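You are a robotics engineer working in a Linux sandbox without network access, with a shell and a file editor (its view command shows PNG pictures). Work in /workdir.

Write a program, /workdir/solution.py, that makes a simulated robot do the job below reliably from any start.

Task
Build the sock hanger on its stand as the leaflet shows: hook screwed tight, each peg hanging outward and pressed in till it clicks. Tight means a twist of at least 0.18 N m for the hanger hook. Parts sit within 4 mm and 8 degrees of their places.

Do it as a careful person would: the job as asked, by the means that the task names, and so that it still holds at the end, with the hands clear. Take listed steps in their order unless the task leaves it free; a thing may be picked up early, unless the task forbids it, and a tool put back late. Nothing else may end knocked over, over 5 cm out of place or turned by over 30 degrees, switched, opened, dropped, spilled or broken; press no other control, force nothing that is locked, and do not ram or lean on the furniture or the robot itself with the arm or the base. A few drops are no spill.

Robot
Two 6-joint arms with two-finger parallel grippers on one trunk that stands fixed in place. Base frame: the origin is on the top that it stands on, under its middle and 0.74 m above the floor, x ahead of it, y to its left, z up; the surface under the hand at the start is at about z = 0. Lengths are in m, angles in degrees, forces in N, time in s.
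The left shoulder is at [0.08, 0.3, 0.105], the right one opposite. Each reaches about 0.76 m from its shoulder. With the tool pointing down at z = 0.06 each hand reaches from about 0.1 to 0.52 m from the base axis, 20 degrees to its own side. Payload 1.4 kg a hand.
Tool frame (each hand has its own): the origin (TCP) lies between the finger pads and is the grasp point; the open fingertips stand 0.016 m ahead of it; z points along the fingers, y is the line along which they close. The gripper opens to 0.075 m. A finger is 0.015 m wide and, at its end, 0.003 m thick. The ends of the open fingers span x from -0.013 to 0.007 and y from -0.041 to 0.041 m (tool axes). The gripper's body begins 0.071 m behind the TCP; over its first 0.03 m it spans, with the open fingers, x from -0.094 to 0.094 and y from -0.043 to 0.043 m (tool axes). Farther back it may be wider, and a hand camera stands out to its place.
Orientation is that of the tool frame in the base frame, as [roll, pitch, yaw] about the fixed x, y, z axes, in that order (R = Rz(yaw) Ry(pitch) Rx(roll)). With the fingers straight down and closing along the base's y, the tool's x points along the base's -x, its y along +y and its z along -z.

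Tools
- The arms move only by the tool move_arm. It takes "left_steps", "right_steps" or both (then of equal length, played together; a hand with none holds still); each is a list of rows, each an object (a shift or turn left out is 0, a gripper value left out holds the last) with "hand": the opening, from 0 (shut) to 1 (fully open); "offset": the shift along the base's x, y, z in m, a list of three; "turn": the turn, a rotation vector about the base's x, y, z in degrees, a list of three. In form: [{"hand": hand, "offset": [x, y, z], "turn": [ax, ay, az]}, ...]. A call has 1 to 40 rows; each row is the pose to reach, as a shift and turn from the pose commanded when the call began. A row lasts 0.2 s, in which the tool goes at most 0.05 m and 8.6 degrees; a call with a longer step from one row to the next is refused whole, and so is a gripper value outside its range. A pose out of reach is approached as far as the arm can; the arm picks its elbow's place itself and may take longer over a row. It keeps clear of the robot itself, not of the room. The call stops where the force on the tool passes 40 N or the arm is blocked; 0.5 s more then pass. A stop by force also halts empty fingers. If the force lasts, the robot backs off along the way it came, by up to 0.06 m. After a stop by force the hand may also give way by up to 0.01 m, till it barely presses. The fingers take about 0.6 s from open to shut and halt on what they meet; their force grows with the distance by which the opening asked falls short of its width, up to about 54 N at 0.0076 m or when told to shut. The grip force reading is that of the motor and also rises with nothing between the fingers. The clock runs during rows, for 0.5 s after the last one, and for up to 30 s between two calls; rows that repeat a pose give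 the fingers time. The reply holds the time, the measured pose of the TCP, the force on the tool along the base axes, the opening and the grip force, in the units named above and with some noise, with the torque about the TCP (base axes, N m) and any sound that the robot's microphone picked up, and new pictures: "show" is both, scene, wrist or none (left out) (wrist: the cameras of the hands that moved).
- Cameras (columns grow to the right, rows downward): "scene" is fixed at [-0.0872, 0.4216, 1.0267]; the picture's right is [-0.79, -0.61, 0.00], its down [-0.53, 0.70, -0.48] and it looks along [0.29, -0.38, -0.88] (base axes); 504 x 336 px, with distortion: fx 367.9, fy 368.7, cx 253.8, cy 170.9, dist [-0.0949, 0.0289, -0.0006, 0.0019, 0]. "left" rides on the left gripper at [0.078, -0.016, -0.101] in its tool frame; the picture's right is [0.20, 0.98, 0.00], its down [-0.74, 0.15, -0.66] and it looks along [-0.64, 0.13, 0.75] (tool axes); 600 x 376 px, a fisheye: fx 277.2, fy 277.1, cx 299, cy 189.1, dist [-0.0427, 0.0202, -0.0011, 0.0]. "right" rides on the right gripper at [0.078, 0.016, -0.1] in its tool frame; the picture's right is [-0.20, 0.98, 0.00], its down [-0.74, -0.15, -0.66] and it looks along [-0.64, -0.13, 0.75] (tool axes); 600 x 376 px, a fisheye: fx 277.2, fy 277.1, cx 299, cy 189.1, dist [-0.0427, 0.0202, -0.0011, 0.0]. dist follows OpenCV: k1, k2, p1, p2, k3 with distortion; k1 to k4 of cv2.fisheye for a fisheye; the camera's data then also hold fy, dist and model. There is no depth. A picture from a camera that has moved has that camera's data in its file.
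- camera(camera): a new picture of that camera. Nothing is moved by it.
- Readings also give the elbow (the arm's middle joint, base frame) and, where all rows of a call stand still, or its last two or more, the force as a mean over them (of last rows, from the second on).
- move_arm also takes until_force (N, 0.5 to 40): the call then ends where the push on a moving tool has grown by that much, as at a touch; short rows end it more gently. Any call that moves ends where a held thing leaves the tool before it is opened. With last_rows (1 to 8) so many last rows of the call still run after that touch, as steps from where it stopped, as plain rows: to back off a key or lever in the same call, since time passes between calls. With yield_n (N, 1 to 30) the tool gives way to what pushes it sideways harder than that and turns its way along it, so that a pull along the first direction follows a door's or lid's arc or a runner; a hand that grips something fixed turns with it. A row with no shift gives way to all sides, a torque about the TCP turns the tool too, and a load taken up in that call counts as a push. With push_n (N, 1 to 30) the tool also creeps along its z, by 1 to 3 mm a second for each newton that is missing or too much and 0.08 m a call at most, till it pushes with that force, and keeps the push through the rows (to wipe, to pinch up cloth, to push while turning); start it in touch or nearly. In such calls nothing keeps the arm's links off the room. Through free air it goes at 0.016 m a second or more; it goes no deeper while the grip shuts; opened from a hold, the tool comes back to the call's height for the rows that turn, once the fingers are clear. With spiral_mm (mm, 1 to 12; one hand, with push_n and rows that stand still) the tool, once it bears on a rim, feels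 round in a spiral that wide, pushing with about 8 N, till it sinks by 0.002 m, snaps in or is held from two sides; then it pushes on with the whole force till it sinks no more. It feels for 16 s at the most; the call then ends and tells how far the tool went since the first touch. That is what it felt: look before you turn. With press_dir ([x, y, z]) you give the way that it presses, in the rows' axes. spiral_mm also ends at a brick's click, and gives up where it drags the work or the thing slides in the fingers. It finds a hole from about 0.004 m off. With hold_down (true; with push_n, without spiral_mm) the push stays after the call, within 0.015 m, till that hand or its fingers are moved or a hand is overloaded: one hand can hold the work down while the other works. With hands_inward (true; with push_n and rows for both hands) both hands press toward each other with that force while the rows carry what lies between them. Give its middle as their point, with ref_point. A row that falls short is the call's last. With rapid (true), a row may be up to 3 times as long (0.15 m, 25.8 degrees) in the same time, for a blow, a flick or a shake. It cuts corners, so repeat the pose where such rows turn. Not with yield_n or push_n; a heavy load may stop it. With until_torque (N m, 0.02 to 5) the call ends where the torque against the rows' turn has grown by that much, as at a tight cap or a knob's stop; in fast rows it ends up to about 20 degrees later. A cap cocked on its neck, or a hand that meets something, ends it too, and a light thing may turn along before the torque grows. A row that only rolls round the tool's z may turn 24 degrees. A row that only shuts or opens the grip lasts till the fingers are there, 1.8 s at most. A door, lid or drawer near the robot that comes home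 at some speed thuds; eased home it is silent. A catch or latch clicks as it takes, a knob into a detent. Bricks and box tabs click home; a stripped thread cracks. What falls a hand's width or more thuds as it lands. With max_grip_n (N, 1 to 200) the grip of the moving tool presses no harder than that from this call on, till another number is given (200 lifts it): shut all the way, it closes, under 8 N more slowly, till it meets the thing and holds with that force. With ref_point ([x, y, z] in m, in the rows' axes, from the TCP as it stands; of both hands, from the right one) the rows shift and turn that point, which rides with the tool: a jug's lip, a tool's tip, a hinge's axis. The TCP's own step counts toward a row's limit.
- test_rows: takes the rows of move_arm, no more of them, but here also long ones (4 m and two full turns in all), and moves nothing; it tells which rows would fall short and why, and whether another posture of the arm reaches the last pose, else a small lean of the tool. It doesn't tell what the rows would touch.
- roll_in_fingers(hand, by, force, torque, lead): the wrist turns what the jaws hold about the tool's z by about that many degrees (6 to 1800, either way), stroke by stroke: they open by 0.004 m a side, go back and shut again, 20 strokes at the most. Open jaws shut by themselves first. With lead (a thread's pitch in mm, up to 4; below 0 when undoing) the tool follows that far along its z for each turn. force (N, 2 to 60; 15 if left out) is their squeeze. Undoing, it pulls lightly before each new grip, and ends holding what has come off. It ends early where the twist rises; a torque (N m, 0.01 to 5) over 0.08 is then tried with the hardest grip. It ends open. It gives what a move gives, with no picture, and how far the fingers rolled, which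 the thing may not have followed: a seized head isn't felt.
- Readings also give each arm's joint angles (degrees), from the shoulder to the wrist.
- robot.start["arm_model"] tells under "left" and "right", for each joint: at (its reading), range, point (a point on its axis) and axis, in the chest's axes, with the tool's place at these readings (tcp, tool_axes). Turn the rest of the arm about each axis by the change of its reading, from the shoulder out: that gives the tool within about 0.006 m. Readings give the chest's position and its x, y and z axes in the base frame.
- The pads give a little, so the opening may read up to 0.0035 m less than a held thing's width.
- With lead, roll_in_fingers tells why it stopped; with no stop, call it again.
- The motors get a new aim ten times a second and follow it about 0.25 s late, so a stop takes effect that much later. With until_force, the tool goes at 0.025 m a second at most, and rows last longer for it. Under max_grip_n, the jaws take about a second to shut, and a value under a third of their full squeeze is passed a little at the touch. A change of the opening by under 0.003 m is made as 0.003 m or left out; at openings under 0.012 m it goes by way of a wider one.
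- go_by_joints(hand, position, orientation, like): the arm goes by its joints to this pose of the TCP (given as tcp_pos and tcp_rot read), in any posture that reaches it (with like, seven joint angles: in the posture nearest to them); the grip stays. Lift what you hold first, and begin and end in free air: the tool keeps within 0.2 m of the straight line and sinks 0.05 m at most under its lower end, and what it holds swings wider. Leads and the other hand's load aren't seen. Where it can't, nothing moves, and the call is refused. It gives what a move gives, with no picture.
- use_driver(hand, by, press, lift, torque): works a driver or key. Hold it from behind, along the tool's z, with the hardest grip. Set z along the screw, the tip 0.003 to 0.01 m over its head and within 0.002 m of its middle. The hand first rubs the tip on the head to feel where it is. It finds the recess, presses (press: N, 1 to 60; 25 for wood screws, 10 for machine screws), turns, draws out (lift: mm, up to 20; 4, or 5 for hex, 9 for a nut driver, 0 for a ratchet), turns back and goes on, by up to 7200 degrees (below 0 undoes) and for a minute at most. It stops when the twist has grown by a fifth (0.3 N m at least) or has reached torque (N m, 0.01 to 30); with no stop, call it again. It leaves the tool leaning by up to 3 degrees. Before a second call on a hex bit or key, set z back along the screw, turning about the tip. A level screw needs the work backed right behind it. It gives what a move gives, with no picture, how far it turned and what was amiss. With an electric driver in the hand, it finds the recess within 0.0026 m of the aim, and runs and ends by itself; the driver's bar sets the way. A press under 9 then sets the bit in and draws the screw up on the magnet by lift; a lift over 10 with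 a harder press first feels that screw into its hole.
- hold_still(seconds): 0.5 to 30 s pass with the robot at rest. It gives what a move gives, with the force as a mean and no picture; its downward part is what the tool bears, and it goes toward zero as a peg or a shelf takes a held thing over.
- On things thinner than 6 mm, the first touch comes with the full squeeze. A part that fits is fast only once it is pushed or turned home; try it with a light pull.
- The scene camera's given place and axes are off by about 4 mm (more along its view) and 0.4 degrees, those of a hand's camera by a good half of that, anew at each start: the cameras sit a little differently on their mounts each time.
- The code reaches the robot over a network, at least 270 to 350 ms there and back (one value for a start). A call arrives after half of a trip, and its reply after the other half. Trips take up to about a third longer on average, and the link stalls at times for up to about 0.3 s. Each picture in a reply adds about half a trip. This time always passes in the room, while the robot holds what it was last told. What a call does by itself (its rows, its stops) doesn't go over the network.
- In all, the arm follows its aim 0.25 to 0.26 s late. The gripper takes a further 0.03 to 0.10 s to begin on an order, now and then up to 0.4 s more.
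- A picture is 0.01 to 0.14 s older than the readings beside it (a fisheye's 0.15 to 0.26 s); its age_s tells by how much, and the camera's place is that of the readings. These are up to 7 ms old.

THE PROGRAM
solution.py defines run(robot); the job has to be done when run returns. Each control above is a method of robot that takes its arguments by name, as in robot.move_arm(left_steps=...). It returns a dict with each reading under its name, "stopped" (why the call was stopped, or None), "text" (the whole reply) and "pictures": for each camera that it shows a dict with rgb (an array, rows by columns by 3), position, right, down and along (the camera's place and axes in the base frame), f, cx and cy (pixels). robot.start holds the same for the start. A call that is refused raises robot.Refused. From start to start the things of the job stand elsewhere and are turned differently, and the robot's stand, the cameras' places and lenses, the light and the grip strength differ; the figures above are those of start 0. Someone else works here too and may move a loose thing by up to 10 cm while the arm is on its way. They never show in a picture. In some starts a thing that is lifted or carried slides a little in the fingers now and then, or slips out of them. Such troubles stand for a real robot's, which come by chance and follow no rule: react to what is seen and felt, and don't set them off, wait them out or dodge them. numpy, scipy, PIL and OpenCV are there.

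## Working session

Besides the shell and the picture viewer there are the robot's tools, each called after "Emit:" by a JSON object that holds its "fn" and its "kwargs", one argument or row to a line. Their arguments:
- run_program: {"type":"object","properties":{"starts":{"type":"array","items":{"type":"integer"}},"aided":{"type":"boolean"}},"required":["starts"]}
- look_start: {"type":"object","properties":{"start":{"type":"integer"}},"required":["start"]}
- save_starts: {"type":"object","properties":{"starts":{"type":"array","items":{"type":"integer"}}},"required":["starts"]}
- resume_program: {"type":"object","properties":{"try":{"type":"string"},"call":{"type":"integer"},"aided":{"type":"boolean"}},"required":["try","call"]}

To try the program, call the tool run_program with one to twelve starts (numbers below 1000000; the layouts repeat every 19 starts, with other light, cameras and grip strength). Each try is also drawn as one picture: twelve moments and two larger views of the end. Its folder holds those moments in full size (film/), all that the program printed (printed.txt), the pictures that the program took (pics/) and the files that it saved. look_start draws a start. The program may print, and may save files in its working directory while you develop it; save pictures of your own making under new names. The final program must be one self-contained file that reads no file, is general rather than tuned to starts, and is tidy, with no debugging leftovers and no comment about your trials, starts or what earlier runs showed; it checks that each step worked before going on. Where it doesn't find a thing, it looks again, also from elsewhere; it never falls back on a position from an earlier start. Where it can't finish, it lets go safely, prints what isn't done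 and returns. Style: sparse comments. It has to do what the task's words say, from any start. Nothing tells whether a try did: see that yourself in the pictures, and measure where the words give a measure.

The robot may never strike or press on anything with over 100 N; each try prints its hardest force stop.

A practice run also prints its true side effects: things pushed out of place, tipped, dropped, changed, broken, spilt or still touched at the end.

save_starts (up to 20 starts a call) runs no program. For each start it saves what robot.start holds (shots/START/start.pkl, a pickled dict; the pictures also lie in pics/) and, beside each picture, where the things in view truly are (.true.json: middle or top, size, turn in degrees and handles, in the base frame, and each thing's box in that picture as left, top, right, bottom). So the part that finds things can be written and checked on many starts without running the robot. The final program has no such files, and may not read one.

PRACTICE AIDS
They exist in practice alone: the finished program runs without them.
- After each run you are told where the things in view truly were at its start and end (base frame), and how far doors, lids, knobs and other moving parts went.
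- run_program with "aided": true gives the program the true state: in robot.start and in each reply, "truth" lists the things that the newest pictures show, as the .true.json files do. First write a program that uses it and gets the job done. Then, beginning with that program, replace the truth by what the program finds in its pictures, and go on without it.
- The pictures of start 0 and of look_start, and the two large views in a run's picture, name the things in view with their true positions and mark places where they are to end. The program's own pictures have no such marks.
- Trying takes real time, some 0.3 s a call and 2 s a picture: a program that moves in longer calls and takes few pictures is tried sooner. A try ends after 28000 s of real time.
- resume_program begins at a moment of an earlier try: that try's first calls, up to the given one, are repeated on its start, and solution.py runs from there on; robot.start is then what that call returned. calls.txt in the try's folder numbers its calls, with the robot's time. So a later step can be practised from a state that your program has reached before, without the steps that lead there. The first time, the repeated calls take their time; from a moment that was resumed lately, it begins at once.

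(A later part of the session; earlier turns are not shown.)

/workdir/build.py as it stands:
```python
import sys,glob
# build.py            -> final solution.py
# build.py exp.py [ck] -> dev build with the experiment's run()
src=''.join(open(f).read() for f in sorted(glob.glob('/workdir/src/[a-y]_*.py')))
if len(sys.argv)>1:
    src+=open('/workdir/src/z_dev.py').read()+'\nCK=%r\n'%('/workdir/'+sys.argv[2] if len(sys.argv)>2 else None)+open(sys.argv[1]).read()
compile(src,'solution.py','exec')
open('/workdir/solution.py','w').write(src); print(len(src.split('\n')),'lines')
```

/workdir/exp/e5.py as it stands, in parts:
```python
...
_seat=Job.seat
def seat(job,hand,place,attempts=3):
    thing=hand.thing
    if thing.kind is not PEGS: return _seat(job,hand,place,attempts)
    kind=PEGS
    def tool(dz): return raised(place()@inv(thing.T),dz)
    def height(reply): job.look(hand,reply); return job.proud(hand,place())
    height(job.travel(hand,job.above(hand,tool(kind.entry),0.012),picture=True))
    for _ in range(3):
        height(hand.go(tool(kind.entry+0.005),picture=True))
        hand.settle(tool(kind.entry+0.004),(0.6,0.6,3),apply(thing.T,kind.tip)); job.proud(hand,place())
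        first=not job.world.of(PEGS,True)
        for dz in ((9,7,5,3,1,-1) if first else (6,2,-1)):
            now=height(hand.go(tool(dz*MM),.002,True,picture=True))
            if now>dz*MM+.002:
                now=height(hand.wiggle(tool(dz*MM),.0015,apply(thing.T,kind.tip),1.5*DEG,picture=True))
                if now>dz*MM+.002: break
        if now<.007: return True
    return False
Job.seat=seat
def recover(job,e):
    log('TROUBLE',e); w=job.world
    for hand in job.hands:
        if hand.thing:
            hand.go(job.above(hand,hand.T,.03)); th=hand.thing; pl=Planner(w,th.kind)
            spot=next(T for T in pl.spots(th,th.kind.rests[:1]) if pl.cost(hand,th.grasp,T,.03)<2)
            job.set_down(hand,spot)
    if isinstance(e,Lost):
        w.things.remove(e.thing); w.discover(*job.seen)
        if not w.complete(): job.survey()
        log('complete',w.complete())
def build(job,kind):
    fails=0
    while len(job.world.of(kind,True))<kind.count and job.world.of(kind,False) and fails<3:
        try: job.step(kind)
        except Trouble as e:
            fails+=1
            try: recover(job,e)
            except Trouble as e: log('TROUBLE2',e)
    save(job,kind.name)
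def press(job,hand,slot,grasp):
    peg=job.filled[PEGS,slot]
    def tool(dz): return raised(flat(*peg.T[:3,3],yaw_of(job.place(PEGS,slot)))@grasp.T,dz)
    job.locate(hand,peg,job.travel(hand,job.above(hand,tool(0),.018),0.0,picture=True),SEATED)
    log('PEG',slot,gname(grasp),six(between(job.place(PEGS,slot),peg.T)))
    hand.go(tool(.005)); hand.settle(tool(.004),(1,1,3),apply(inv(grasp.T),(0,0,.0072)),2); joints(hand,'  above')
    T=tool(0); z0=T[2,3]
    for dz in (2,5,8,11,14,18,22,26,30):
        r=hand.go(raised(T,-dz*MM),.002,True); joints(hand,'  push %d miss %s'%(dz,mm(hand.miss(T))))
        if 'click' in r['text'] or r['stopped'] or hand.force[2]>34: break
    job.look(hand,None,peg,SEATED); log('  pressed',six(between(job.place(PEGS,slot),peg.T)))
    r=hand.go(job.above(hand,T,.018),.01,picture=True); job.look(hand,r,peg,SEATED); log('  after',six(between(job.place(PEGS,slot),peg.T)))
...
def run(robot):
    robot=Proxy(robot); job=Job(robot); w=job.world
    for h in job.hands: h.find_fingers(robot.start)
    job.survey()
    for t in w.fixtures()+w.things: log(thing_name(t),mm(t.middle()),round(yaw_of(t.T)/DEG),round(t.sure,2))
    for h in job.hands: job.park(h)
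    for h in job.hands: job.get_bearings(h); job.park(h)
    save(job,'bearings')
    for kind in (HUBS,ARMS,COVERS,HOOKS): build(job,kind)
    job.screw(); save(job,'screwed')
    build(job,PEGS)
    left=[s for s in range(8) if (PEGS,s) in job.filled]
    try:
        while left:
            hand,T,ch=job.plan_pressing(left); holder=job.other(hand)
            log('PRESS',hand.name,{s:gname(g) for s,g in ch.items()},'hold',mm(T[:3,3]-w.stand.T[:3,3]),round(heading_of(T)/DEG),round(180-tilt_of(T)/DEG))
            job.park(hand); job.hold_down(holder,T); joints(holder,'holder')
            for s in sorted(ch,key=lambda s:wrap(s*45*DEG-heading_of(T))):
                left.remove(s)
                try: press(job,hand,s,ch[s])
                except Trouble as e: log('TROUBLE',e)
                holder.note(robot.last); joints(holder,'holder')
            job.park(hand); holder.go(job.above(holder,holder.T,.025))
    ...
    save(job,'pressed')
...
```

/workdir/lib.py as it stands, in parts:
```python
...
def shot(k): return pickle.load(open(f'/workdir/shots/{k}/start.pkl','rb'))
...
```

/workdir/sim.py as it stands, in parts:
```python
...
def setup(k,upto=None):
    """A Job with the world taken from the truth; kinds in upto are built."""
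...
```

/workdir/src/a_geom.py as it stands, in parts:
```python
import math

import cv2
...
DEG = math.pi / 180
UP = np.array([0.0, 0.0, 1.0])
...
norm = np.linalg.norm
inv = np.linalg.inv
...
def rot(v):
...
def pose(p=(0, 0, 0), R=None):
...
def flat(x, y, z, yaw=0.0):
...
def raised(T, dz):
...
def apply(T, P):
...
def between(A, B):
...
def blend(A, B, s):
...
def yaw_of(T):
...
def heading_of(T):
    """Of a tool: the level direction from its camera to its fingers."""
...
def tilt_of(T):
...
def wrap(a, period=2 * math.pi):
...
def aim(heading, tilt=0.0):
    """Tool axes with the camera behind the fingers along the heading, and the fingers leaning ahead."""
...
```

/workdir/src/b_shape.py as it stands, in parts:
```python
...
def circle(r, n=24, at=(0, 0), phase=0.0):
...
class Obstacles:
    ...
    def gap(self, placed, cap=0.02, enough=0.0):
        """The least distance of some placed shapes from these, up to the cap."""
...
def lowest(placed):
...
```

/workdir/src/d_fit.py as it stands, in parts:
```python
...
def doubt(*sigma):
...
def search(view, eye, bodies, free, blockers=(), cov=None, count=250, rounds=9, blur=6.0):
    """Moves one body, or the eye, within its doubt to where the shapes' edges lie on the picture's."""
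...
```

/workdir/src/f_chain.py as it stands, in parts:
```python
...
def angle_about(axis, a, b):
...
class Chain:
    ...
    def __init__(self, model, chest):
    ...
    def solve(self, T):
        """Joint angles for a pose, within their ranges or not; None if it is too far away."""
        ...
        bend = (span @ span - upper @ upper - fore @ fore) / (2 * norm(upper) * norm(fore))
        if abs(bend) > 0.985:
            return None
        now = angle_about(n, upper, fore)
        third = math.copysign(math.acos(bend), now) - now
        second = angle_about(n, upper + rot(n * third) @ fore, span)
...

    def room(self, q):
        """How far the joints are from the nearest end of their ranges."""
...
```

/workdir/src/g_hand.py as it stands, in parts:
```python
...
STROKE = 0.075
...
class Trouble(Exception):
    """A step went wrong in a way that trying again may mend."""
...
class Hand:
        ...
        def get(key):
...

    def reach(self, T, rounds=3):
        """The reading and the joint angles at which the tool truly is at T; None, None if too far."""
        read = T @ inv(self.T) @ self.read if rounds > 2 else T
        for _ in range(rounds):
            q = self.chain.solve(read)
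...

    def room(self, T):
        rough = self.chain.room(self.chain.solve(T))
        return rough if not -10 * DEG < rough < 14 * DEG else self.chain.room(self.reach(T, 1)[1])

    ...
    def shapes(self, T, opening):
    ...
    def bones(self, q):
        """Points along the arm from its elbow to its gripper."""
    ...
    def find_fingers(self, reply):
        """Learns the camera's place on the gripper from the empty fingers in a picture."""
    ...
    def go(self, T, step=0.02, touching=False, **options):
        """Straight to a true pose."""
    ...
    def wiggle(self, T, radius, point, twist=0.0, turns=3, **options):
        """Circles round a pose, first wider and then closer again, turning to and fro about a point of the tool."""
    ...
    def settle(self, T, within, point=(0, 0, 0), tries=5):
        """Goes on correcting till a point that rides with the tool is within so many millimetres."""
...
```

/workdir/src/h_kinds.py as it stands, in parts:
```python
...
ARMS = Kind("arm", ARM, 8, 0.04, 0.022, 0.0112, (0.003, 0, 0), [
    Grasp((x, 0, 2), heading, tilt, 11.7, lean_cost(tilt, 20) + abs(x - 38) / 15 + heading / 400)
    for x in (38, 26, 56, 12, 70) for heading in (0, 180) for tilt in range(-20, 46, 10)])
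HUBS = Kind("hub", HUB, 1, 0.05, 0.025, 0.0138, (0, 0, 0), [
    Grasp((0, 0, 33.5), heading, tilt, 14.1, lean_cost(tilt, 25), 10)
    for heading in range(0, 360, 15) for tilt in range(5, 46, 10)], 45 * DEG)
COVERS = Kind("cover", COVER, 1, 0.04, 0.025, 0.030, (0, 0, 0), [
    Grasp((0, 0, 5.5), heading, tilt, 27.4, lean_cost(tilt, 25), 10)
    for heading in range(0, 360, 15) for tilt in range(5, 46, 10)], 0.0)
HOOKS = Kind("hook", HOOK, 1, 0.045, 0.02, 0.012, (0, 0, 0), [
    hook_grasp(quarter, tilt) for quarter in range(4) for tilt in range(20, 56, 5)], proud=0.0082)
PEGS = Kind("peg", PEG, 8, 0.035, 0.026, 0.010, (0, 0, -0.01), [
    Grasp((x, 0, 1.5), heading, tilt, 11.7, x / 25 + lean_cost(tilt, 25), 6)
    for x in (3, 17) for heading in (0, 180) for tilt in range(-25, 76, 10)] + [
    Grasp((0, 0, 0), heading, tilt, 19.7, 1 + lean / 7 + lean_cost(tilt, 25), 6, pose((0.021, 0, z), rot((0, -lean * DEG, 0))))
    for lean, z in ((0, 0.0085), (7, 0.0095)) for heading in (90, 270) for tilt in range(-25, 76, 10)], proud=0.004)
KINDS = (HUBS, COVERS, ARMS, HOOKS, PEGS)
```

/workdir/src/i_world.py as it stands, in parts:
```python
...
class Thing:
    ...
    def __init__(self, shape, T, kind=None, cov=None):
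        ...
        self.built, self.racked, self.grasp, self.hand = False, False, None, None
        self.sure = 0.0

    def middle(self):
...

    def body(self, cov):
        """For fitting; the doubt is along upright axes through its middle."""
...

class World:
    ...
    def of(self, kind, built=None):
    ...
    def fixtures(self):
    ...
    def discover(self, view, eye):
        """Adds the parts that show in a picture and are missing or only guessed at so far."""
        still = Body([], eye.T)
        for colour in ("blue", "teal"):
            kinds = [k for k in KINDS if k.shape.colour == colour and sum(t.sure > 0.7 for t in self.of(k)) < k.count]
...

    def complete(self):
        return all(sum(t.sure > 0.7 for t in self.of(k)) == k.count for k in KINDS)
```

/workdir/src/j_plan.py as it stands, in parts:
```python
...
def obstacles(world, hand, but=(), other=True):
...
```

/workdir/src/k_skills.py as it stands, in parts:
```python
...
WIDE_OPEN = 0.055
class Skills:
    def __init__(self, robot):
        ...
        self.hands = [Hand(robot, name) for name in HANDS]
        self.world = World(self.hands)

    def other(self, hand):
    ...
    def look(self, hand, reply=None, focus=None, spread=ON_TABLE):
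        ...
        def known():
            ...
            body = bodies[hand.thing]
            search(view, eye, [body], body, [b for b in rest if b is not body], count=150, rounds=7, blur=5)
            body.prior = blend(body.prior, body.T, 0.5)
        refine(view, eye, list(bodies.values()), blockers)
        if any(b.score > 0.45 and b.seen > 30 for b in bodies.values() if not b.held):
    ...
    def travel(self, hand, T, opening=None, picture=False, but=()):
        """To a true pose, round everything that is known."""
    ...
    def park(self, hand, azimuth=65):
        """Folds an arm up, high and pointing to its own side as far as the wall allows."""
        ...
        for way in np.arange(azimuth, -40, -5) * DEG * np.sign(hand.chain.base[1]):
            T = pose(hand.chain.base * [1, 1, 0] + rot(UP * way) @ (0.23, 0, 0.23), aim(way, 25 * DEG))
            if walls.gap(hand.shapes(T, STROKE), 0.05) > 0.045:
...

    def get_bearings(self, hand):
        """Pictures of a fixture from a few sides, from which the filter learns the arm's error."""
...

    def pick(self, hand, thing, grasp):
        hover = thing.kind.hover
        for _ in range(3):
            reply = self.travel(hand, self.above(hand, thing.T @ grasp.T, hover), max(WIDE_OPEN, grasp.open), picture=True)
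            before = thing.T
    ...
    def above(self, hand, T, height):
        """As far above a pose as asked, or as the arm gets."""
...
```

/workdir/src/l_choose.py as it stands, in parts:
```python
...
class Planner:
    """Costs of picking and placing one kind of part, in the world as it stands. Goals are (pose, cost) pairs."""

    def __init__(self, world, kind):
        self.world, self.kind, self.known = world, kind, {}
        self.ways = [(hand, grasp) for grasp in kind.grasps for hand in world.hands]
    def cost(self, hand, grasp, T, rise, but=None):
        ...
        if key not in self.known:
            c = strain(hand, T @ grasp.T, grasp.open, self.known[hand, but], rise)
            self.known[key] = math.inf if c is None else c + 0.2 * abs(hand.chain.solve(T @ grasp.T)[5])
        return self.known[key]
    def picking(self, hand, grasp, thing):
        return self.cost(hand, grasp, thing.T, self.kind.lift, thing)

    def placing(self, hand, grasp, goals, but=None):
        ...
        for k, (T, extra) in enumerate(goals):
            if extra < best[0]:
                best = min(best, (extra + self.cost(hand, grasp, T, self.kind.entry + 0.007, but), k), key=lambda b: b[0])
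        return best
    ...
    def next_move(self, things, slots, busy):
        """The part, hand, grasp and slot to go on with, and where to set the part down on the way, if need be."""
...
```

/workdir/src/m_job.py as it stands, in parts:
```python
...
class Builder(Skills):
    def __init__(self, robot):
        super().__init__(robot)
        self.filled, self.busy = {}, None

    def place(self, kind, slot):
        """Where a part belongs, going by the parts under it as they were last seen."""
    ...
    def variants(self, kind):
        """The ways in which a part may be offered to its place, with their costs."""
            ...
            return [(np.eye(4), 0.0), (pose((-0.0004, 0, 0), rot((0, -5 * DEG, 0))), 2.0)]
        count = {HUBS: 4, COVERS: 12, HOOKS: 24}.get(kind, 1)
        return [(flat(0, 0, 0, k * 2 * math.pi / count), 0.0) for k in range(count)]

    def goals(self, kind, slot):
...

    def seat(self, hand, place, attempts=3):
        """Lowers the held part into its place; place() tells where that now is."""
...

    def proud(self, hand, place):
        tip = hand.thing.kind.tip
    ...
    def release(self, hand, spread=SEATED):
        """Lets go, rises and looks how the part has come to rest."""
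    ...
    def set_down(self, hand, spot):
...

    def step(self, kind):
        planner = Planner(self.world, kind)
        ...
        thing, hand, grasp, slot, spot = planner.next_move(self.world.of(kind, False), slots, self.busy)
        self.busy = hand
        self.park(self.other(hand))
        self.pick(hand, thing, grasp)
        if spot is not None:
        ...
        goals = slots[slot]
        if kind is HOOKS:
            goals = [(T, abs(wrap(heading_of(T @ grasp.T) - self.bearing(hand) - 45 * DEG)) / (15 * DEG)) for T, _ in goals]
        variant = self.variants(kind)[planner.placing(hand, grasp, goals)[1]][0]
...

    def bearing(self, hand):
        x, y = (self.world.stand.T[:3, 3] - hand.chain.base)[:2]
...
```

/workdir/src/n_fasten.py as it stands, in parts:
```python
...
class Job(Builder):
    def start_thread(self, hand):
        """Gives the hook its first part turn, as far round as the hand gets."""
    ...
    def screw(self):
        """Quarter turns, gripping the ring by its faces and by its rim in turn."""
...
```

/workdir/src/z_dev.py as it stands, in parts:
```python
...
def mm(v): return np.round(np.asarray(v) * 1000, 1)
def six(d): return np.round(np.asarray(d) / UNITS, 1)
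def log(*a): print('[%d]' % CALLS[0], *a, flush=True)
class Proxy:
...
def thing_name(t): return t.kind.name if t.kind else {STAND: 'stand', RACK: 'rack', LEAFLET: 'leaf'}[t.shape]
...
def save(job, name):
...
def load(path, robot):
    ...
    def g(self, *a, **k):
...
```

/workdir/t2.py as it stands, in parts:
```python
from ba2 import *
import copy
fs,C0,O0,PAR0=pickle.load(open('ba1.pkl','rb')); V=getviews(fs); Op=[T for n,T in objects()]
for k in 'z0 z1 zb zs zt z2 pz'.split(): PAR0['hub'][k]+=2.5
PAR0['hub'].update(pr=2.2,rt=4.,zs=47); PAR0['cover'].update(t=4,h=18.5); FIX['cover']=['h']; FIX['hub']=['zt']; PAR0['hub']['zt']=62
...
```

```bash
cd /workdir; cp -r src old/src3; python3 - <<'E'
import re
def sub(f,a,b,c=1):
    s=open(f).read(); assert a in s,(f,a); open(f,'w').write(s.replace(a,b,c))
sub('src/f_chain.py','''        if abs(bend) > 0.985:
            return None
        now = angle_about(n, upper, fore)
        third = math.copysign(math.acos(bend), now) - now''','''        if not -0.99 < bend < 1.15:
            return None
        now = angle_about(n, upper, fore)
        third = math.copysign(math.acos(min(bend, 0.99)), now) - now''')
sub('src/g_hand.py','''        read = T @ inv(self.T) @ self.read if rounds > 2 else T
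        for _ in range(rounds):''','''        read = T
        for _ in range(rounds):''')
sub('src/g_hand.py','''rough if not -10 * DEG < rough < 14 * DEG else''','''rough if not -12 * DEG < rough < 24 * DEG else''')
sub('src/g_hand.py','''    def reach(self, T, rounds=3):''','''    def reach(self, T, rounds=4):''')
sub('src/a_geom.py','import math\n','import copy\nimport math\n')
sub('src/i_world.py','for colour in ("blue", "teal"):','for colour in ("blue", "teal", "yellow"):')
sub('src/i_world.py','''    def body(self, cov):''','''    def hold(self):
        """Its grasp as it really is."""
        grasp = copy.copy(self.grasp)
        grasp.T = inv(self.T)
        return grasp

    def body(self, cov):''')
s=open('src/k_skills.py').read()
a=s.index('    def get_bearings'); b=s.index('    def pick(')
s=s[:a]+'''    def vantage(self, hand, spot, turn=0.0, heights=(0.15, 0.19, 0.23)):
        """A pose from which a hand's camera looks down on a spot of the table, or None."""
        way, around = math.atan2(*(spot[:2] - hand.chain.base[:2])[::-1]), obstacles(self.world, hand)
        for back, tilt in ((0.03, 10), (0.03, 22), (0.07, 22), (0.12, 30), (0.2, 40), (-0.03, 5)):
            for height in heights:
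                T = pose(np.r_[spot[:2], height] - rot(UP * way) @ (back, 0, 0), aim(way + turn, tilt * DEG))
                if hand.room(T) > 5 * DEG and around.gap(hand.shapes(T, STROKE), 0.035) > 0.03:
                    return T
        return None

    def get_bearings(self, hand):
        """Pictures of a fixture from a few sides, from which the filter learns the arm's error."""
        spots = [self.world.stand.middle(), self.world.rack.middle()]
        spot = spots[int(norm((spots[0] - hand.chain.base)[:2]) > 0.55)]
        for turn, height in ((0, 0.2), (45, 0.17), (-45, 0.17)):
            T = self.vantage(hand, spot, turn * DEG, [height])
            if T is not None:
                reply = self.travel(hand, T, STROKE if turn == 0 else WIDE_OPEN, picture=True)
                hand.find_fingers(reply)
                self.look(hand, reply)

    def inspect(self, spot, turn=0.0):
        """Looks for missing parts round a spot, with the nearer hand."""
        for hand in sorted(self.hands, key=lambda h: norm(h.chain.base[:2] - spot[:2]) - 0.1 * (h is self.busy)):
            T = self.vantage(hand, spot, turn)
            if T is not None:
                self.use(hand)
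                self.look(hand, self.travel(hand, T, STROKE, picture=True))
                return self.world.discover(*self.seen)

    def hunt(self, centre):
        """Looks for missing parts: where one last was, from farther off, and then all over the table."""
        ring = [centre[:2] + offset for offset in circle(0.11, 4, phase=45 * DEG)]
        table = [np.array([x, y]) for x in (0.2, 0.42) for y in np.arange(self.world.sides[0] + 0.15, self.world.sides[1], 0.2)]
        table.sort(key=lambda spot: norm(spot - centre[:2]))
        looks = [lambda: self.inspect(centre), self.glance, lambda: self.inspect(centre, 50 * DEG),
                 lambda: self.inspect(centre, -50 * DEG), self.survey]
        for look in looks + [lambda spot=spot: self.inspect(spot) for spot in ring + table]:
            if not self.world.complete():
                with contextlib.suppress(Trouble):
                    look()

    def use(self, hand):
        self.busy = hand
        self.park(self.other(hand))

'''+s[b:]
s=s.replace('''        self.world = World(self.hands)
''','''        self.world, self.busy, self.seen = World(self.hands), None, None
''')
s=s.replace('''            search(view, eye, [body], body, [b for b in rest if b is not body], count=150, rounds=7, blur=5)
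            body.prior = blend(body.prior, body.T, 0.5)
''','''            others = [b for b in rest if b is not body]
            if search(view, eye, [body], body, others, count=150, rounds=7, blur=5) < 0.62:
                search(view, eye, [body], body, others, SLID, blur=10)
                body.prior = body.T.copy()
            body.prior = blend(body.prior, body.T, 0.5)
''')
s=s.replace('PLAY = ','SLID = doubt(5, 0.7, 5, 1, 10, 1.5)\nPLAY = ',1)
open('src/k_skills.py','w').write(s)
sub('src/a_geom.py','import copy\n','import contextlib\nimport copy\n')
s=open('src/m_job.py').read()
s=s.replace("self.filled, self.busy = {}, None","self.filled, self.twist = {}, 0.0")
s=s.replace('''        count = {HUBS: 4, COVERS: 12, HOOKS: 24}.get(kind, 1)
        return [(flat(0, 0, 0, k * 2 * math.pi / count), 0.0) for k in range(count)]
''','''        count, phase = {HUBS: (4, self.twist), COVERS: (12, 0), HOOKS: (24, 0)}.get(kind, (1, 0))
        return [(flat(0, 0, 0, phase + k * 2 * math.pi / count), 0.0) for k in range(count)]
''')
a=s.index('    def seat('); b=s.index('    def proud(')
s=s[:a]+'''    def seat(self, hand, place):
        """Lowers the held part into its place, or lifts it out again; place() tells where that now is."""
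        thing = hand.thing
        kind = thing.kind

        def tool(dz):
            return raised(place() @ inv(thing.T), dz)

        def height(reply):
            self.look(hand, reply)
            return self.proud(hand, place())

        away = between(hand.T, tool(kind.entry))
        if norm(away[:3]) > 0.015 or norm(away[3:]) > 8 * DEG:
            height(self.travel(hand, self.above(hand, tool(kind.entry), 0.012), picture=True))
        height(hand.go(tool(kind.entry + 0.005), picture=True))
        hand.settle(tool(kind.entry + 0.004), (0.7, 0.7, 3), apply(thing.T, kind.tip))
        level, reach = kind.entry, 0.007
        for _ in range(8):
            target = tool(max(level - reach, kind.proud - 0.002))
            now = height(hand.go(target, 0.003, True, picture=True))
            if now > max(level - 0.002, kind.proud + 0.0015):
                now = height(hand.wiggle(target, 0.002, apply(thing.T, kind.tip), 1.5 * DEG, picture=True))
            if now < kind.proud + 0.0015:
                return True
            if now > level - 0.002:
                break
            level, reach = now, 0.009
        hand.go(self.above(hand, tool(kind.entry), 0.009), 0.005)
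        return False

    def fit(self, hand, slot):
        """Brings the held part home. The hub's square foot can't be seen, so it is tried both ways round."""
        kind = hand.thing.kind
        for _ in range(6 if kind is HUBS else 4):
            grasp, goals = hand.thing.hold(), self.goals(kind, slot)
            if kind is HOOKS:
                goals = [(T, abs(wrap(heading_of(T @ grasp.T) - self.bearing(hand) - 45 * DEG)) / (15 * DEG)) for T, _ in goals]
            choice = Planner(self.world, kind, 0.2).placing(hand, grasp, goals)[1]
            if choice is None:
                break
            variant = self.variants(kind)[choice][0]
            if self.seat(hand, lambda: self.place(kind, slot) @ variant):
                return
            self.twist = 45 * DEG - self.twist
        raise Trouble(f"the {kind.name} does not go in")

'''+s[b:]
a=s.index('        self.busy = hand'); b=s.index('        if kind is HOOKS:\n            self.start_thread')
s=s[:a]+'''        self.use(hand)
        self.pick(hand, thing, grasp)
        if spot is not None:
            return self.set_down(hand, spot)
        self.fit(hand, slot)
'''+s[b:]
open('src/m_job.py','w').write(s)
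sub('src/n_fasten.py','''        self.busy = hand
        self.park(self.other(hand))
''','''        self.use(hand)
''')
sub('src/l_choose.py','''    def __init__(self, world, kind):
        self.world, self.kind, self.known = world, kind, {}''','''    def __init__(self, world, kind, caution=1.0):
        self.world, self.kind, self.caution, self.known = world, kind, caution, {}''')
sub('src/l_choose.py','''self.known[hand, but], rise)
''','''self.known[hand, but], rise, self.caution)
''')
sub('src/l_choose.py','''            if extra < best[0]:
                best = min(best, (extra + self.cost(hand, grasp, T, self.kind.entry + 0.007, but), k), key=lambda b: b[0])''','''            if extra < best[0]:
                best = min(best, (extra + self.cost(hand, grasp, T, self.kind.entry + 0.007, but), k), key=lambda b: b[0])''')
E
grep -n "placing" src/l_choose.py; cat t18.py; python3 mont.py v/a.png 3 1 1 $(ls runs/014_start2/pics/*.png | tail -6)
```

```text
9:    """Costs of picking and placing one kind of part, in the world as it stands. Goals are (pose, cost) pairs."""
27:    def placing(self, hand, grasp, goals, but=None):
41:                c += self.placing(hand, grasp, goals, but)[0]
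70:        seconds = self.best_ways(lambda hand, grasp: self.placing(hand, grasp, goals, thing)[0], 16)
from sim import *
for k in map(int,sys.argv[1:]):
  job=setup(k,(HUBS,ARMS) if os.environ.get('SKIP') else ()); w=job.world; print('layout',k)
  for kind in (HUBS,ARMS,COVERS,HOOKS,PEGS):
    while len(w.of(kind,True))<kind.count:
        t0=time.time(); planner=Planner(w,kind)
        slots={k:job.goals(kind,k) for k in range(kind.count) if (kind,k) not in job.filled}
        try: thing,hand,grasp,slot,spot=planner.next_move(w.of(kind,False),slots,job.busy)
        except Trouble as e: print('  FAIL',e,list(slots)); break
        job.busy=hand
        print('  ',kind.name,mm(thing.middle())[:2],hand.name,grasp.name,'%.1f'%grasp.cost,slot,'' if spot is None else 'RELAY %s %d'%(mm(spot[:2,3]),yaw_of(spot)/DEG),'%.1fs'%(time.time()-t0),flush=True)
        if spot is not None: thing.T=spot; continue
        c,v=planner.placing(hand,grasp,slots[slot])
        if kind is PEGS and v: print('      variant',v)
        thing.T=slots[slot][v if kind is not PEGS else 0][0]; thing.built=True; job.filled[kind,slot]=thing
  print('   swing',[job.swing(h,w.of(HOOKS)[0])/DEG for h in job.hands])
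  left=[s for s in range(8) if (PEGS,s) in job.filled]
  while left:
    t0=time.time()
    try: hand,T,ch=job.plan_pressing(left)
    except Trouble as e: print('  FAIL',e,left); break
    print('   press',hand.name,'hold at',mm(T[:3,3]-w.stand.T[:3,3]),round(heading_of(T)/DEG),round(180-tilt_of(T)/DEG),{s:g.name[1:] for s,g in ch.items()},'%.1fs'%(time.time()-t0)); left=[s for s in left if s not in ch]
```

View /workdir/v/a.png

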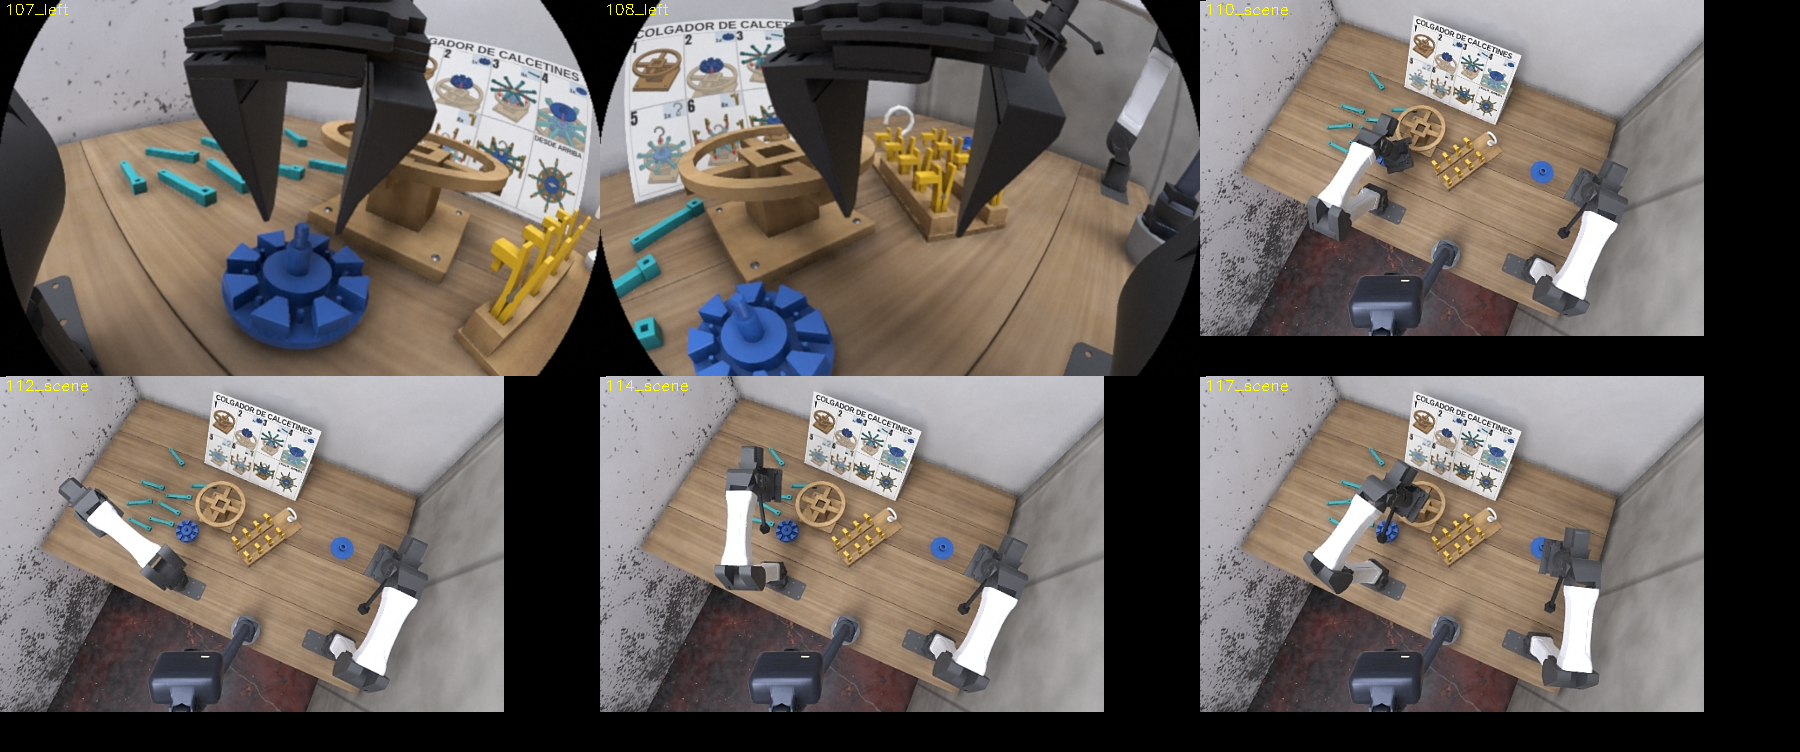

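```bash
cd /workdir; cat > t28.py <<'E'
from dev import *
class R: pass
r=R(); r.start=shot(2)
job=load('runs/014_start2/ck_0091.pkl',r); w=job.world
for t in w.fixtures()+w.things: print(thing_name(t),mm(t.middle()),round(yaw_of(t.T)/DEG),round(t.sure,2))
E
python3 t28.py; head -30 runs/014_start2/printed.txt | cut -c1-200;  head -30 runs/014_start1/printed.txt | cut -c1-200
```

```text
stand [384.8 263.5  44.8] 0 0.0
leaf [660.3 221.3 132.3] -2 0.0
rack [358.9  57.7  13.6] -119 0.0
hook [458.8   1.6  53.1] -120 0.8
peg [279.2 153.4  42.1] -119 0.8
peg [323.1 129.   42.1] -119 0.8
peg [367.  104.4  42.1] -119 0.8
peg [411.   80.2  42. ] -119 0.8
peg [244.6  89.5  41.9] -118 0.8
peg [288.5  65.7  41.9] -119 0.8
peg [331.8  41.7  41.9] -120 0.8
peg [375.8  17.6  41.9] -119 0.8
cover [ 434.6 -225.4    9.1] -8 0.94
arm [377.6 458.7   7.2] -74 0.79
arm [253.2 470.    7.1] -83 0.78
arm [316.3 469.6   7.2] -98 0.85
arm [382.8 585.7   7.2] -86 0.75
arm [543.2 558.4   7.3] -120 0.83
arm [290.8 595.    7.2] -63 0.73
hub [253.5 353.   31.2] 0 0.91
arm [463.1 386.    6.9] -67 0.9
arm [207.7 547.6   7.1] -93 0.68
[9] stand [384.8 263.5  44.8] 0 0.0
[9] leaf [659.  220.  132.2] -2 0.0
[9] rack [359.5  56.8  13.6] -118 0.0
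[9] hook [459.4   2.8  52.8] -118 0.8
[9] peg [278.3 151.7  41.9] -118 0.8
[9] peg [322.3 127.9  41.9] -118 0.8
[9] peg [366.3 104.2  41.9] -118 0.8
[9] peg [410.3  80.4  41.9] -118 0.8
[9] peg [244.1  88.3  41.9] -118 0.8
[9] peg [288.1  64.6  41.9] -118 0.8
[9] peg [332.2  40.8  41.9] -118 0.8
[9] peg [376.2  17.1  41.9] -118 0.8
[9] hub [ 200.9 -188.9   30.8] 32 0.87
[9] cover [ 434.6 -225.4    9.1] -8 0.94
[9] arm [377.6 458.7   7.2] -74 0.79
[9] arm [253.2 470.    7.1] -83 0.78
[9] arm [316.3 469.6   7.2] -98 0.85
[9] arm [382.8 585.7   7.2] -86 0.75
[9] arm [543.2 558.4   7.3] -120 0.83
[9] arm [290.8 595.    7.2] -63 0.73
[9] arm [208.4 551.4   7.4] -93 0.66
[12] look left eye [-1.2 -3.7  2.5  1.3  2.4  3.4] stand:0.91/786 leaf:0.75/99 rack:0.72/303 peg:0.76/141 peg:0.74/317 peg:0.69/324 peg:0.71/307 peg:0.72/315 0.7s
[13] look left eye [ 2.4 -1.2 -1.5 -0.6  0.5  0.3] stand:0.88/874 leaf:0.89/117 0.2s
[14] look left eye [-1.9 -0.3  0.2  0.3 -0.1 -0.1] stand:0.83/878 leaf:0.78/150 rack:0.82/448 peg:0.69/287 peg:0.70/303 peg:0.70/308 peg:0.57/151 peg:0.65/287 peg:0.62/295 peg:0.65/305 0.4s
[16] look right eye [ 0.5 -2.8  0.5  0.5 -1.3  1. ] stand:0.79/964 leaf:0.78/167 rack:0.82/279 hook:0.74/183 peg:0.56/278 peg:0.74/273 peg:0.62/273 peg:0.60/278 peg:0.00/1 peg:0.85/41 peg:0.70/136 peg
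[17] look right eye [-0.   1.7  1.   0.4  0.4 -0.2] stand:0.82/736 leaf:0.79/179 rack:0.88/557 hook:0.69/179 peg:0.51/226 peg:0.53/279 peg:0.61/270 peg:0.69/196 peg:0.60/294 peg:0.59/287 peg:0.60/276 
[18] look right eye [-1.8 -0.1  0.7 -0.3 -0.1  0.1] stand:0.82/929 leaf:0.71/170 rack:0.78/369 hook:0.77/189 peg:0.83/109 peg:0.62/273 peg:0.68/283 peg:0.70/290 peg:0.76/96 peg:0.74/297 peg:0.76/309 0
[19] CHECKPOINT bearings real 87s sim 64.7
[19] PLAN hub [ 200.9 -188.9   30.8] left [0, 0, 34]/255/25 slot 0 
[20] look left eye [ 4.9  3.   6.6 -0.9  1.4  0.4] rack:0.50/9 hub:0.76/753[ 4.9 2.1 -0. -0.  0.  0.1] 0.2s
[10] stand [390.1  79.7  44.8] 0 0.0
[10] leaf [621.4 129.6 132.2] -3 0.0
[10] rack [ 398.4 -266.4   13.6] -97 0.0
[10] hook [ 511.  -280.7   52.8] -97 0.8
[10] peg [ 288.5 -207.1   41.9] -97 0.8
[10] peg [ 338.1 -213.4   41.9] -97 0.8
[10] peg [ 387.7 -219.7   41.9] -97 0.8
[10] peg [ 437.3 -226.    41.9] -97 0.8
[10] peg [ 279.4 -278.6   41.9] -97 0.8
[10] peg [ 329.  -284.9   41.9] -97 0.8
[10] peg [ 378.6 -291.1   41.9] -97 0.8
[10] peg [ 428.2 -297.4   41.9] -97 0.8
[10] arm [352.5 257.6   7. ] -63 0.78
[10] arm [218.5 425.1   7.2] -101 0.54
[10] cover [ 462.3 -438.7    9. ] 20 0.91
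[10] arm [427.1 463.8   7.2] -83 0.81
[10] arm [283.7 456.    7.2] -68 0.8
[10] arm [448.1 243.2   7.4] -72 0.73
[10] arm [355.  473.1   7.3] -96 0.72
[10] arm [267.6 287.    7.4] -122 0.81
[10] hub [ 290.6 -415.1   31. ] 4 0.39
[10] arm [185.6 239.5   7.4] -97 0.75
[13] look left eye [-8.6  5.2 -3.5 -2.4 -4.2  0.7] stand:0.90/722 leaf:0.66/188 rack:0.68/763 0.4s
[14] look left eye [ 1.2 -1.5  1.5  0.7 -0.2 -0. ] stand:0.86/843 leaf:0.65/128 rack:0.96/68 0.2s
[15] look left eye [-0.4 -0.9  1.  -0.5  0.3  0.4] stand:0.84/886 leaf:0.63/94 rack:0.68/481 0.2s
[17] look right eye [  4.6 -13.1   9.2   0.4   5.2   0. ] stand:0.86/968 leaf:0.64/154 rack:0.74/13 0.4s
[18] look right eye [ 2.8 -2.3 -1.3 -1.1  0.2  0.1] stand:0.88/1018 leaf:0.43/123 0.2s
Traceback (most recent call last):
```

```bash
cd /workdir; cat > t29.py <<'E'
from sim import *
job=setup(2); h=job.hands[1]
print(h.chain.lo/DEG,h.chain.hi/DEG)
for r,z,t in ((.23,.23,25),(.18,.2,15),(.15,.15,5),(.15,.3,45),(.2,.3,45),(.2,.42,75),(.15,.35,70),(.12,.3,70),(.12,.25,50),(.1,.2,30),(.1,.4,90),(.15,.5,90)):
    T=pose(h.chain.base*[1,1,0]+(r,0,z),aim(0,t*DEG)); q=h.chain.solve(T)
    if q is None: print(r,z,t,None); continue
    b=h.bones(q)
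    print(r,z,t,'room %.0f'%(h.chain.room(q)/DEG),np.round(q/DEG),'elbow',mm(b[0]-h.chain.base*[1,1,0]),'wristpitch',mm(b[7]-h.chain.base*[1,1,0]),'low %.0f'%(lowest(h.shapes(T,STROKE))*1000))
E
python3 t29.py
```

```text
[-148.    -88.     29.76  -88.      2.   -118.  ] [173. 118. 175.  88. 178. 118.]
0.23 0.23 25 room 11 [  0. -17.  95.  77.  90.   0.] elbow [-59.   0. 357.] wristpitch [168.3   0.  466.4] low 214
0.18 0.2 15 room 5 [  0. -21. 103.  83.  90.   0.] elbow [-74.6   0.  351.6] wristpitch [160.3   0.  443.5] low 184
0.15 0.15 5 room 7 [  0. -21. 115.  81.  90.   0.] elbow [-75.8   0.  351.1] wristpitch [172.8   0.  393.2] low 135
0.15 0.3 45 room 7 [ -0. -40.  94.  81.  90.  -0.] elbow [-150.1    0.   307.1] wristpitch [ 11.2   0.  501. ] low 285
0.2 0.3 45 room 13 [  0. -33.  93.  75.  90.   0.] elbow [-122.     0.   327.7] wristpitch [ 61.2   0.  501. ] low 285
0.2 0.42 75 room 27 [ -0. -40.  84.  61.  90.   0.] elbow [-149.3    0.   307.7] wristpitch [-20.7   0.  524.7] low 344
0.15 0.35 70 room 24 [ -0. -54. 100.  64.  90.  -0.] elbow [-194.2    0.3  259.5] wristpitch [-60.8   0.1 473.5] low 286
0.12 0.3 70 room -83 [ 180.  -37.  115.  171.   90. -180.] elbow [137.7   0.1 316.8] wristpitch [-90.8  -0.1 423.6] low 236
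0.12 0.25 50 room 13 [ -0. -57. 112.  75.  90.  -0.] elbow [-201.8    0.1  248.3] wristpitch [-35.8   0.  438.1] low 235
0.1 0.2 30 room 4 [ -0. -50. 116.  84.  90.  -0.] elbow [-181.5    0.   275.7] wristpitch [ 17.9   0.  430.1] low 184
0.1 0.4 90 room -83 [ 180.  -25.  105. -171.   90. -180.] elbow [ 91.4  -0.  344.5] wristpitch [-140.3   -0.   444. ] low 292
0.15 0.5 90 room -62 [ 180.  -21.   75. -144.   90. -180.] elbow [ 73.3   0.  352.1] wristpitch [-90.3  -0.1 544. ] low 392
```

```bash
cd /workdir; python3 - <<'E'
def sub(f,a,b,c=1):
    s=open(f).read(); assert a in s,(f,a); open(f,'w').write(s.replace(a,b,c))
sub('src/k_skills.py','(0.23, 0, 0.23), aim(way, 25 * DEG))','(0.2, 0, 0.3), aim(way, 47 * DEG))')
sub('src/k_skills.py','''            if not self.world.complete():
                with''','''            if self.world.missing():
                with''')
sub('src/k_skills.py','''        looks = [lambda: self.inspect(centre), self.glance,''','''        looks = [lambda: self.world.discover(*self.seen), lambda: self.inspect(centre), self.glance,
                ''')
sub('src/k_skills.py','''                hand.find_fingers(reply)
                self.look(hand, reply)
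''','''                hand.find_fingers(reply)
                self.look(hand, reply)
                self.world.discover(*self.seen)
''')
sub('src/i_world.py','''    def complete(self):''','''    def missing(self):
        return [kind for kind in KINDS if len(self.of(kind)) < kind.count]

    def complete(self):''')
sub('src/i_world.py','''        self.sure = 0.0
''','''        self.sure, self.tried = 0.0, []
''')
sub('src/l_choose.py','''        return self.cost(hand, grasp, thing.T, self.kind.lift, thing)
''','''        again = sum(h is hand and g.name[:2] == grasp.name[:2] for h, g in thing.tried)
        return self.cost(hand, grasp, thing.T, self.kind.lift, thing) + again
''')
s=open('src/m_job.py').read()
a=s.index('    def step('); b=s.index('    def bearing(')
s=s[:a]+'''    def put_aside(self, hand):
        thing, planner = hand.thing, Planner(self.world, hand.thing.kind, 0.5)
        hand.go(self.above(hand, hand.T, 0.02))
        grasp = thing.hold()
        for spot in planner.spots(thing, thing.kind.rests):
            if planner.cost(hand, grasp, spot, 0.03) < 2.5:
                return self.set_down(hand, spot)
        raise Trouble(f"no room to set the {thing.kind.name} down")

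    def is_home(self, thing, slot):
        kind = thing.kind
        D = inv(self.place(kind, slot)) @ thing.T
        turned = kind in (ARMS, PEGS) and abs(yaw_of(D)) > 6 * DEG
        return norm(D[:2, 3]) < 0.003 and D[2, 3] < kind.proud + 0.003 and tilt_of(D) < 7 * DEG and not turned

    def step(self, kind):
        """Moves one part of a kind to its place, or to where it can be taken better."""
        slots = {k: self.goals(kind, k) for k in range(kind.count) if (kind, k) not in self.filled}
        thing, hand, grasp, slot, spot = Planner(self.world, kind).next_move(self.world.of(kind, False), slots, self.busy)
        thing.tried.append((hand, grasp))
        self.use(hand)
        self.pick(hand, thing, grasp)
        if spot is not None:
            return self.set_down(hand, spot)
        self.fit(hand, slot)
        if kind is HOOKS:
            self.start_thread(hand)
        self.release(hand)
        if not self.is_home(thing, slot):
            raise Trouble(f"the {kind.name} does not sit right")
        thing.built, self.filled[kind, slot] = True, thing

    def persist(self, action, *args, tries=8):
        """Runs an action till it goes through, first freeing the hands and finding what is missing."""
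        for left in range(tries)[::-1]:
            try:
                for hand in self.hands:
                    if hand.thing:
                        self.put_aside(hand)
                self.hunt(self.last_seen)
                if self.world.missing():
                    raise Trouble(f"a {self.world.missing()[0].name} can't be found")
                return action(*args)
            except Trouble as trouble:
                if isinstance(trouble, Lost):
                    self.world.things.remove(trouble.thing)
                    self.last_seen = trouble.thing.middle()
                if not left:
                    raise
                print(f"Trying again: {trouble}.")

    def build(self, kind):
        for _ in range(3 * kind.count + 2):
            if self.world.of(kind, False):
                self.persist(self.step, kind)
        if self.world.of(kind, False):
            raise Trouble(f"a {kind.name} could not be put in its place")

'''+s[b:]
s=s.replace("self.filled, self.twist = {}, 0.0","self.filled, self.twist, self.last_seen = {}, 0.0, np.array([0.3, 0.0, 0.0])")
open('src/m_job.py','w').write(s)
s=open('exp/e5.py').read()
a=s.index('def recover('); b=s.index('def press(')
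s=s[:a]+'''def build(job,kind):
    try: job.build(kind)
    except Trouble as e:
        log('GAVE UP',e)
        if kind is not PEGS and kind is not ARMS: raise
    save(job,kind.name)
_home=Job.is_home
Job.is_home=lambda s,t,slot:(log('   HOME?',t.kind.name,slot,six(between(s.place(t.kind,slot),t.T)),_home(s,t,slot)),_home(s,t,slot) or (t.kind is PEGS and abs(between(s.place(t.kind,slot),t.T)[2])<.009))[1]
'''+s[b:]
s=s.replace("def seat(job,hand,place,attempts=3):","def seat(job,hand,place):").replace("_seat(job,hand,place,attempts)","_seat(job,hand,place)").replace("    for _ in range(3):\n        height(hand.go(tool(kind.entry+0.005)","    for _ in range(1):\n        height(hand.go(tool(kind.entry+0.005)").replace("        if now<.007: return True\n    return False","        if now<.007: return True\n    hand.go(tool(kind.entry+.008),.005)\n    return False")
s=s.replace("    for h in job.hands: job.park(h)\n    for h in job.hands: job.get_bearings(h); job.park(h)","    for h in job.hands: job.park(h)\n    for h in job.hands: job.use(h); job.get_bearings(h)")
s=s.replace("    job.screw(); save(job,'screwed')","    try: job.screw()\n    except Exception: traceback.print_exc()\n    save(job,'screwed')")
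open('exp/e5.py','w').write(s)
E
sed -n '/def hunt/,/def use/p' src/k_skills.py
cat > t30.py <<'E'
from dev import *
# dry run with a perfect fake robot: checks the planning and the control flow only
class R: pass
import sim
for k in (1,2,9,13):
    job=sim.setup(k); w=job.world
    for h in job.hands:
        for turn,height in ((0,.2),(45,.17),(-45,.17)):
            spots=[w.stand.middle(),w.rack.middle()]; spot=spots[int(norm((spots[0]-h.chain.base)[:2])>.55)]
            T=job.vantage(h,spot,turn*DEG,[height]); print(k,h.name,turn,None if T is None else (mm(T[:3,3]-spot),round(180-tilt_of(T)/DEG)))
E
python3 t30.py; SKIP=1 python3 t18.py 2 | tail -22
```

```text
    def hunt(self, centre):
        """Looks for missing parts: where one last was, from farther off, and then all over the table."""
        ring = [centre[:2] + offset for offset in circle(0.11, 4, phase=45 * DEG)]
        table = [np.array([x, y]) for x in (0.2, 0.42) for y in np.arange(self.world.sides[0] + 0.15, self.world.sides[1], 0.2)]
        table.sort(key=lambda spot: norm(spot - centre[:2]))
        looks = [lambda: self.world.discover(*self.seen), lambda: self.inspect(centre), self.glance,
                 lambda: self.inspect(centre, 50 * DEG),
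                 lambda: self.inspect(centre, -50 * DEG), self.survey]
        for look in looks + [lambda spot=spot: self.inspect(spot) for spot in ring + table]:
            if self.world.missing():
                with contextlib.suppress(Trouble):
                    look()

    def use(self, hand):
1 left 0 (array([-25. ,  16.7, 155.2]), 22)
1 left 45 (array([-25. ,  16.7, 125.2]), 22)
1 left -45 (array([-25. ,  16.7, 125.2]), 22)
1 right 0 (array([-45.9, -52.8, 155.2]), 22)
1 right 45 (array([-45.9, -52.8, 125.2]), 22)
1 right -45 (array([-45.9, -52.8, 125.2]), 22)
2 left 0 (array([-29.8,   3.4, 155.2]), 22)
2 left 45 (array([-29.8,   3.4, 125.2]), 10)
2 left -45 (array([-29.8,   3.4, 125.2]), 10)
2 right 0 (array([-18.9, -23.3, 186.5]), 22)
2 right 45 (array([-18.9, -23.3, 156.5]), 22)
2 right -45 (array([-18.9, -23.3, 156.5]), 22)
9 left 0 (array([-24.2,  17.7, 155.2]), 22)
9 left 45 (array([-24.2,  17.7, 125.2]), 22)
9 left -45 (array([-24.2,  17.7, 125.2]), 22)
9 right 0 (array([-45.5, -53.2, 155.2]), 22)
9 right 45 (array([-45.5, -53.2, 125.2]), 22)
9 right -45 (array([-45.5, -53.2, 125.2]), 22)
13 left 0 (array([-29.8,   3.5, 155.2]), 22)
13 left 45 (array([-29.8,   3.5, 125.2]), 10)
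13 left -45 (array([-29.8,   3.5, 125.2]), 10)
13 right 0 (array([-16.1, -25.3, 186.5]), 22)
13 right 45 (array([-16.1, -25.3, 156.5]), 22)
13 right -45 (array([-16.1, -25.3, 156.5]), 22)
layout 2
   cover [ 429. -217.] left ((0, 0, 5.5), 0, 45) 1.0 0  0.4s
   hook [454.   9.] left ((np.float64(4.898587196589413e-16), np.float64(8.0), 55), 90, 40) 0.0 0  0.0s
   peg [318.4 135.6] left ((3, 0, 1.5), 180, 25) 0.1 3  3.1s
   peg [362.1 111.4] left ((0, 0, 0), 90, 25) 1.0 6  2.7s
   peg [274.7 159.9] left ((17, 0, 1.5), 180, 25) 0.7 4  2.2s
   peg [327.2  48.4] left ((0, 0, 0), 90, 25) 1.0 5  1.9s
   peg [371.   24.2] left ((0, 0, 0), 90, 35) 1.5 7  1.4s
   peg [239.8  96.9] left ((17, 0, 1.5), 0, 5) 1.7 2  1.0s
   peg [283.5  72.7] left ((0, 0, 0), 90, 15) 2.5 0  0.7s
      variant 1
   peg [405.9  87.2] left ((3, 0, 1.5), 180, 25) 0.1 1 RELAY [192.1 153.2] 100 1.4s
   peg [190. 165.] left ((0, 0, 0), 270, 25) 1.0 1  0.1s
   swing [52.0, -4.0]
   press left hold at [ -0.1 -39.9 119.6] 90 60 {0: (300, 30), 1: (270, 20), 2: (270, 10), 3: (240, 10), 4: (240, 20)} 3.4s
   press right hold at [-27.   27.1 121.1] -45 50 {5: (180, 40), 6: (120, 40), 7: (90, 50)} 2.2s
```

```bash
cd /workdir; python3 - <<'E'
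s=open('src/k_skills.py').read()
a=s.index('    def inspect('); b=s.index('    def use(')
s=s[:a]+'''    def inspect(self, spot, turn=0.0):
        """Looks for missing parts round a spot, with the nearer hand."""
        for hand in sorted(self.hands, key=lambda h: norm(h.chain.base[:2] - spot[:2]) - 0.1 * (h is self.busy)):
            T = self.vantage(hand, spot, turn * DEG)
            if T is not None:
                self.use(hand)
                return self.scan(hand, self.travel(hand, T, STROKE, picture=True))

    def scan(self, hand, reply=None):
        self.look(hand, reply)
        self.world.discover(*self.seen)

    def hunt(self, centre):
        """Looks for missing parts: where one last was, from farther off, and then all over the table."""
        ring = [centre[:2] + offset for offset in circle(0.11, 4, phase=45 * DEG)]
        table = [np.array([x, y]) for x in (0.2, 0.42) for y in np.arange(self.world.sides[0] + 0.15, self.world.sides[1], 0.2)]
        table.sort(key=lambda spot: norm(spot - centre[:2]))
        looks = [(self.scan, self.busy), (self.inspect, centre), (self.glance,), (self.inspect, centre, 50),
                 (self.inspect, centre, -50), (self.survey,)] + [(self.inspect, spot) for spot in ring + table]
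        for look, *args in looks:
            if self.world.missing():
                with contextlib.suppress(Trouble):
                    look(*args)

'''+s[b:]
s=s.replace('''                self.look(hand, reply)
                self.world.discover(*self.seen)
''','''                self.scan(hand, reply)
''')
open('src/k_skills.py','w').write(s)
E
python3 build.py exp/e5.py; python3 -m pyflakes solution.py 2>&1 | head
```

```text
2153 lines
python3.13: No module named pyflakes
```

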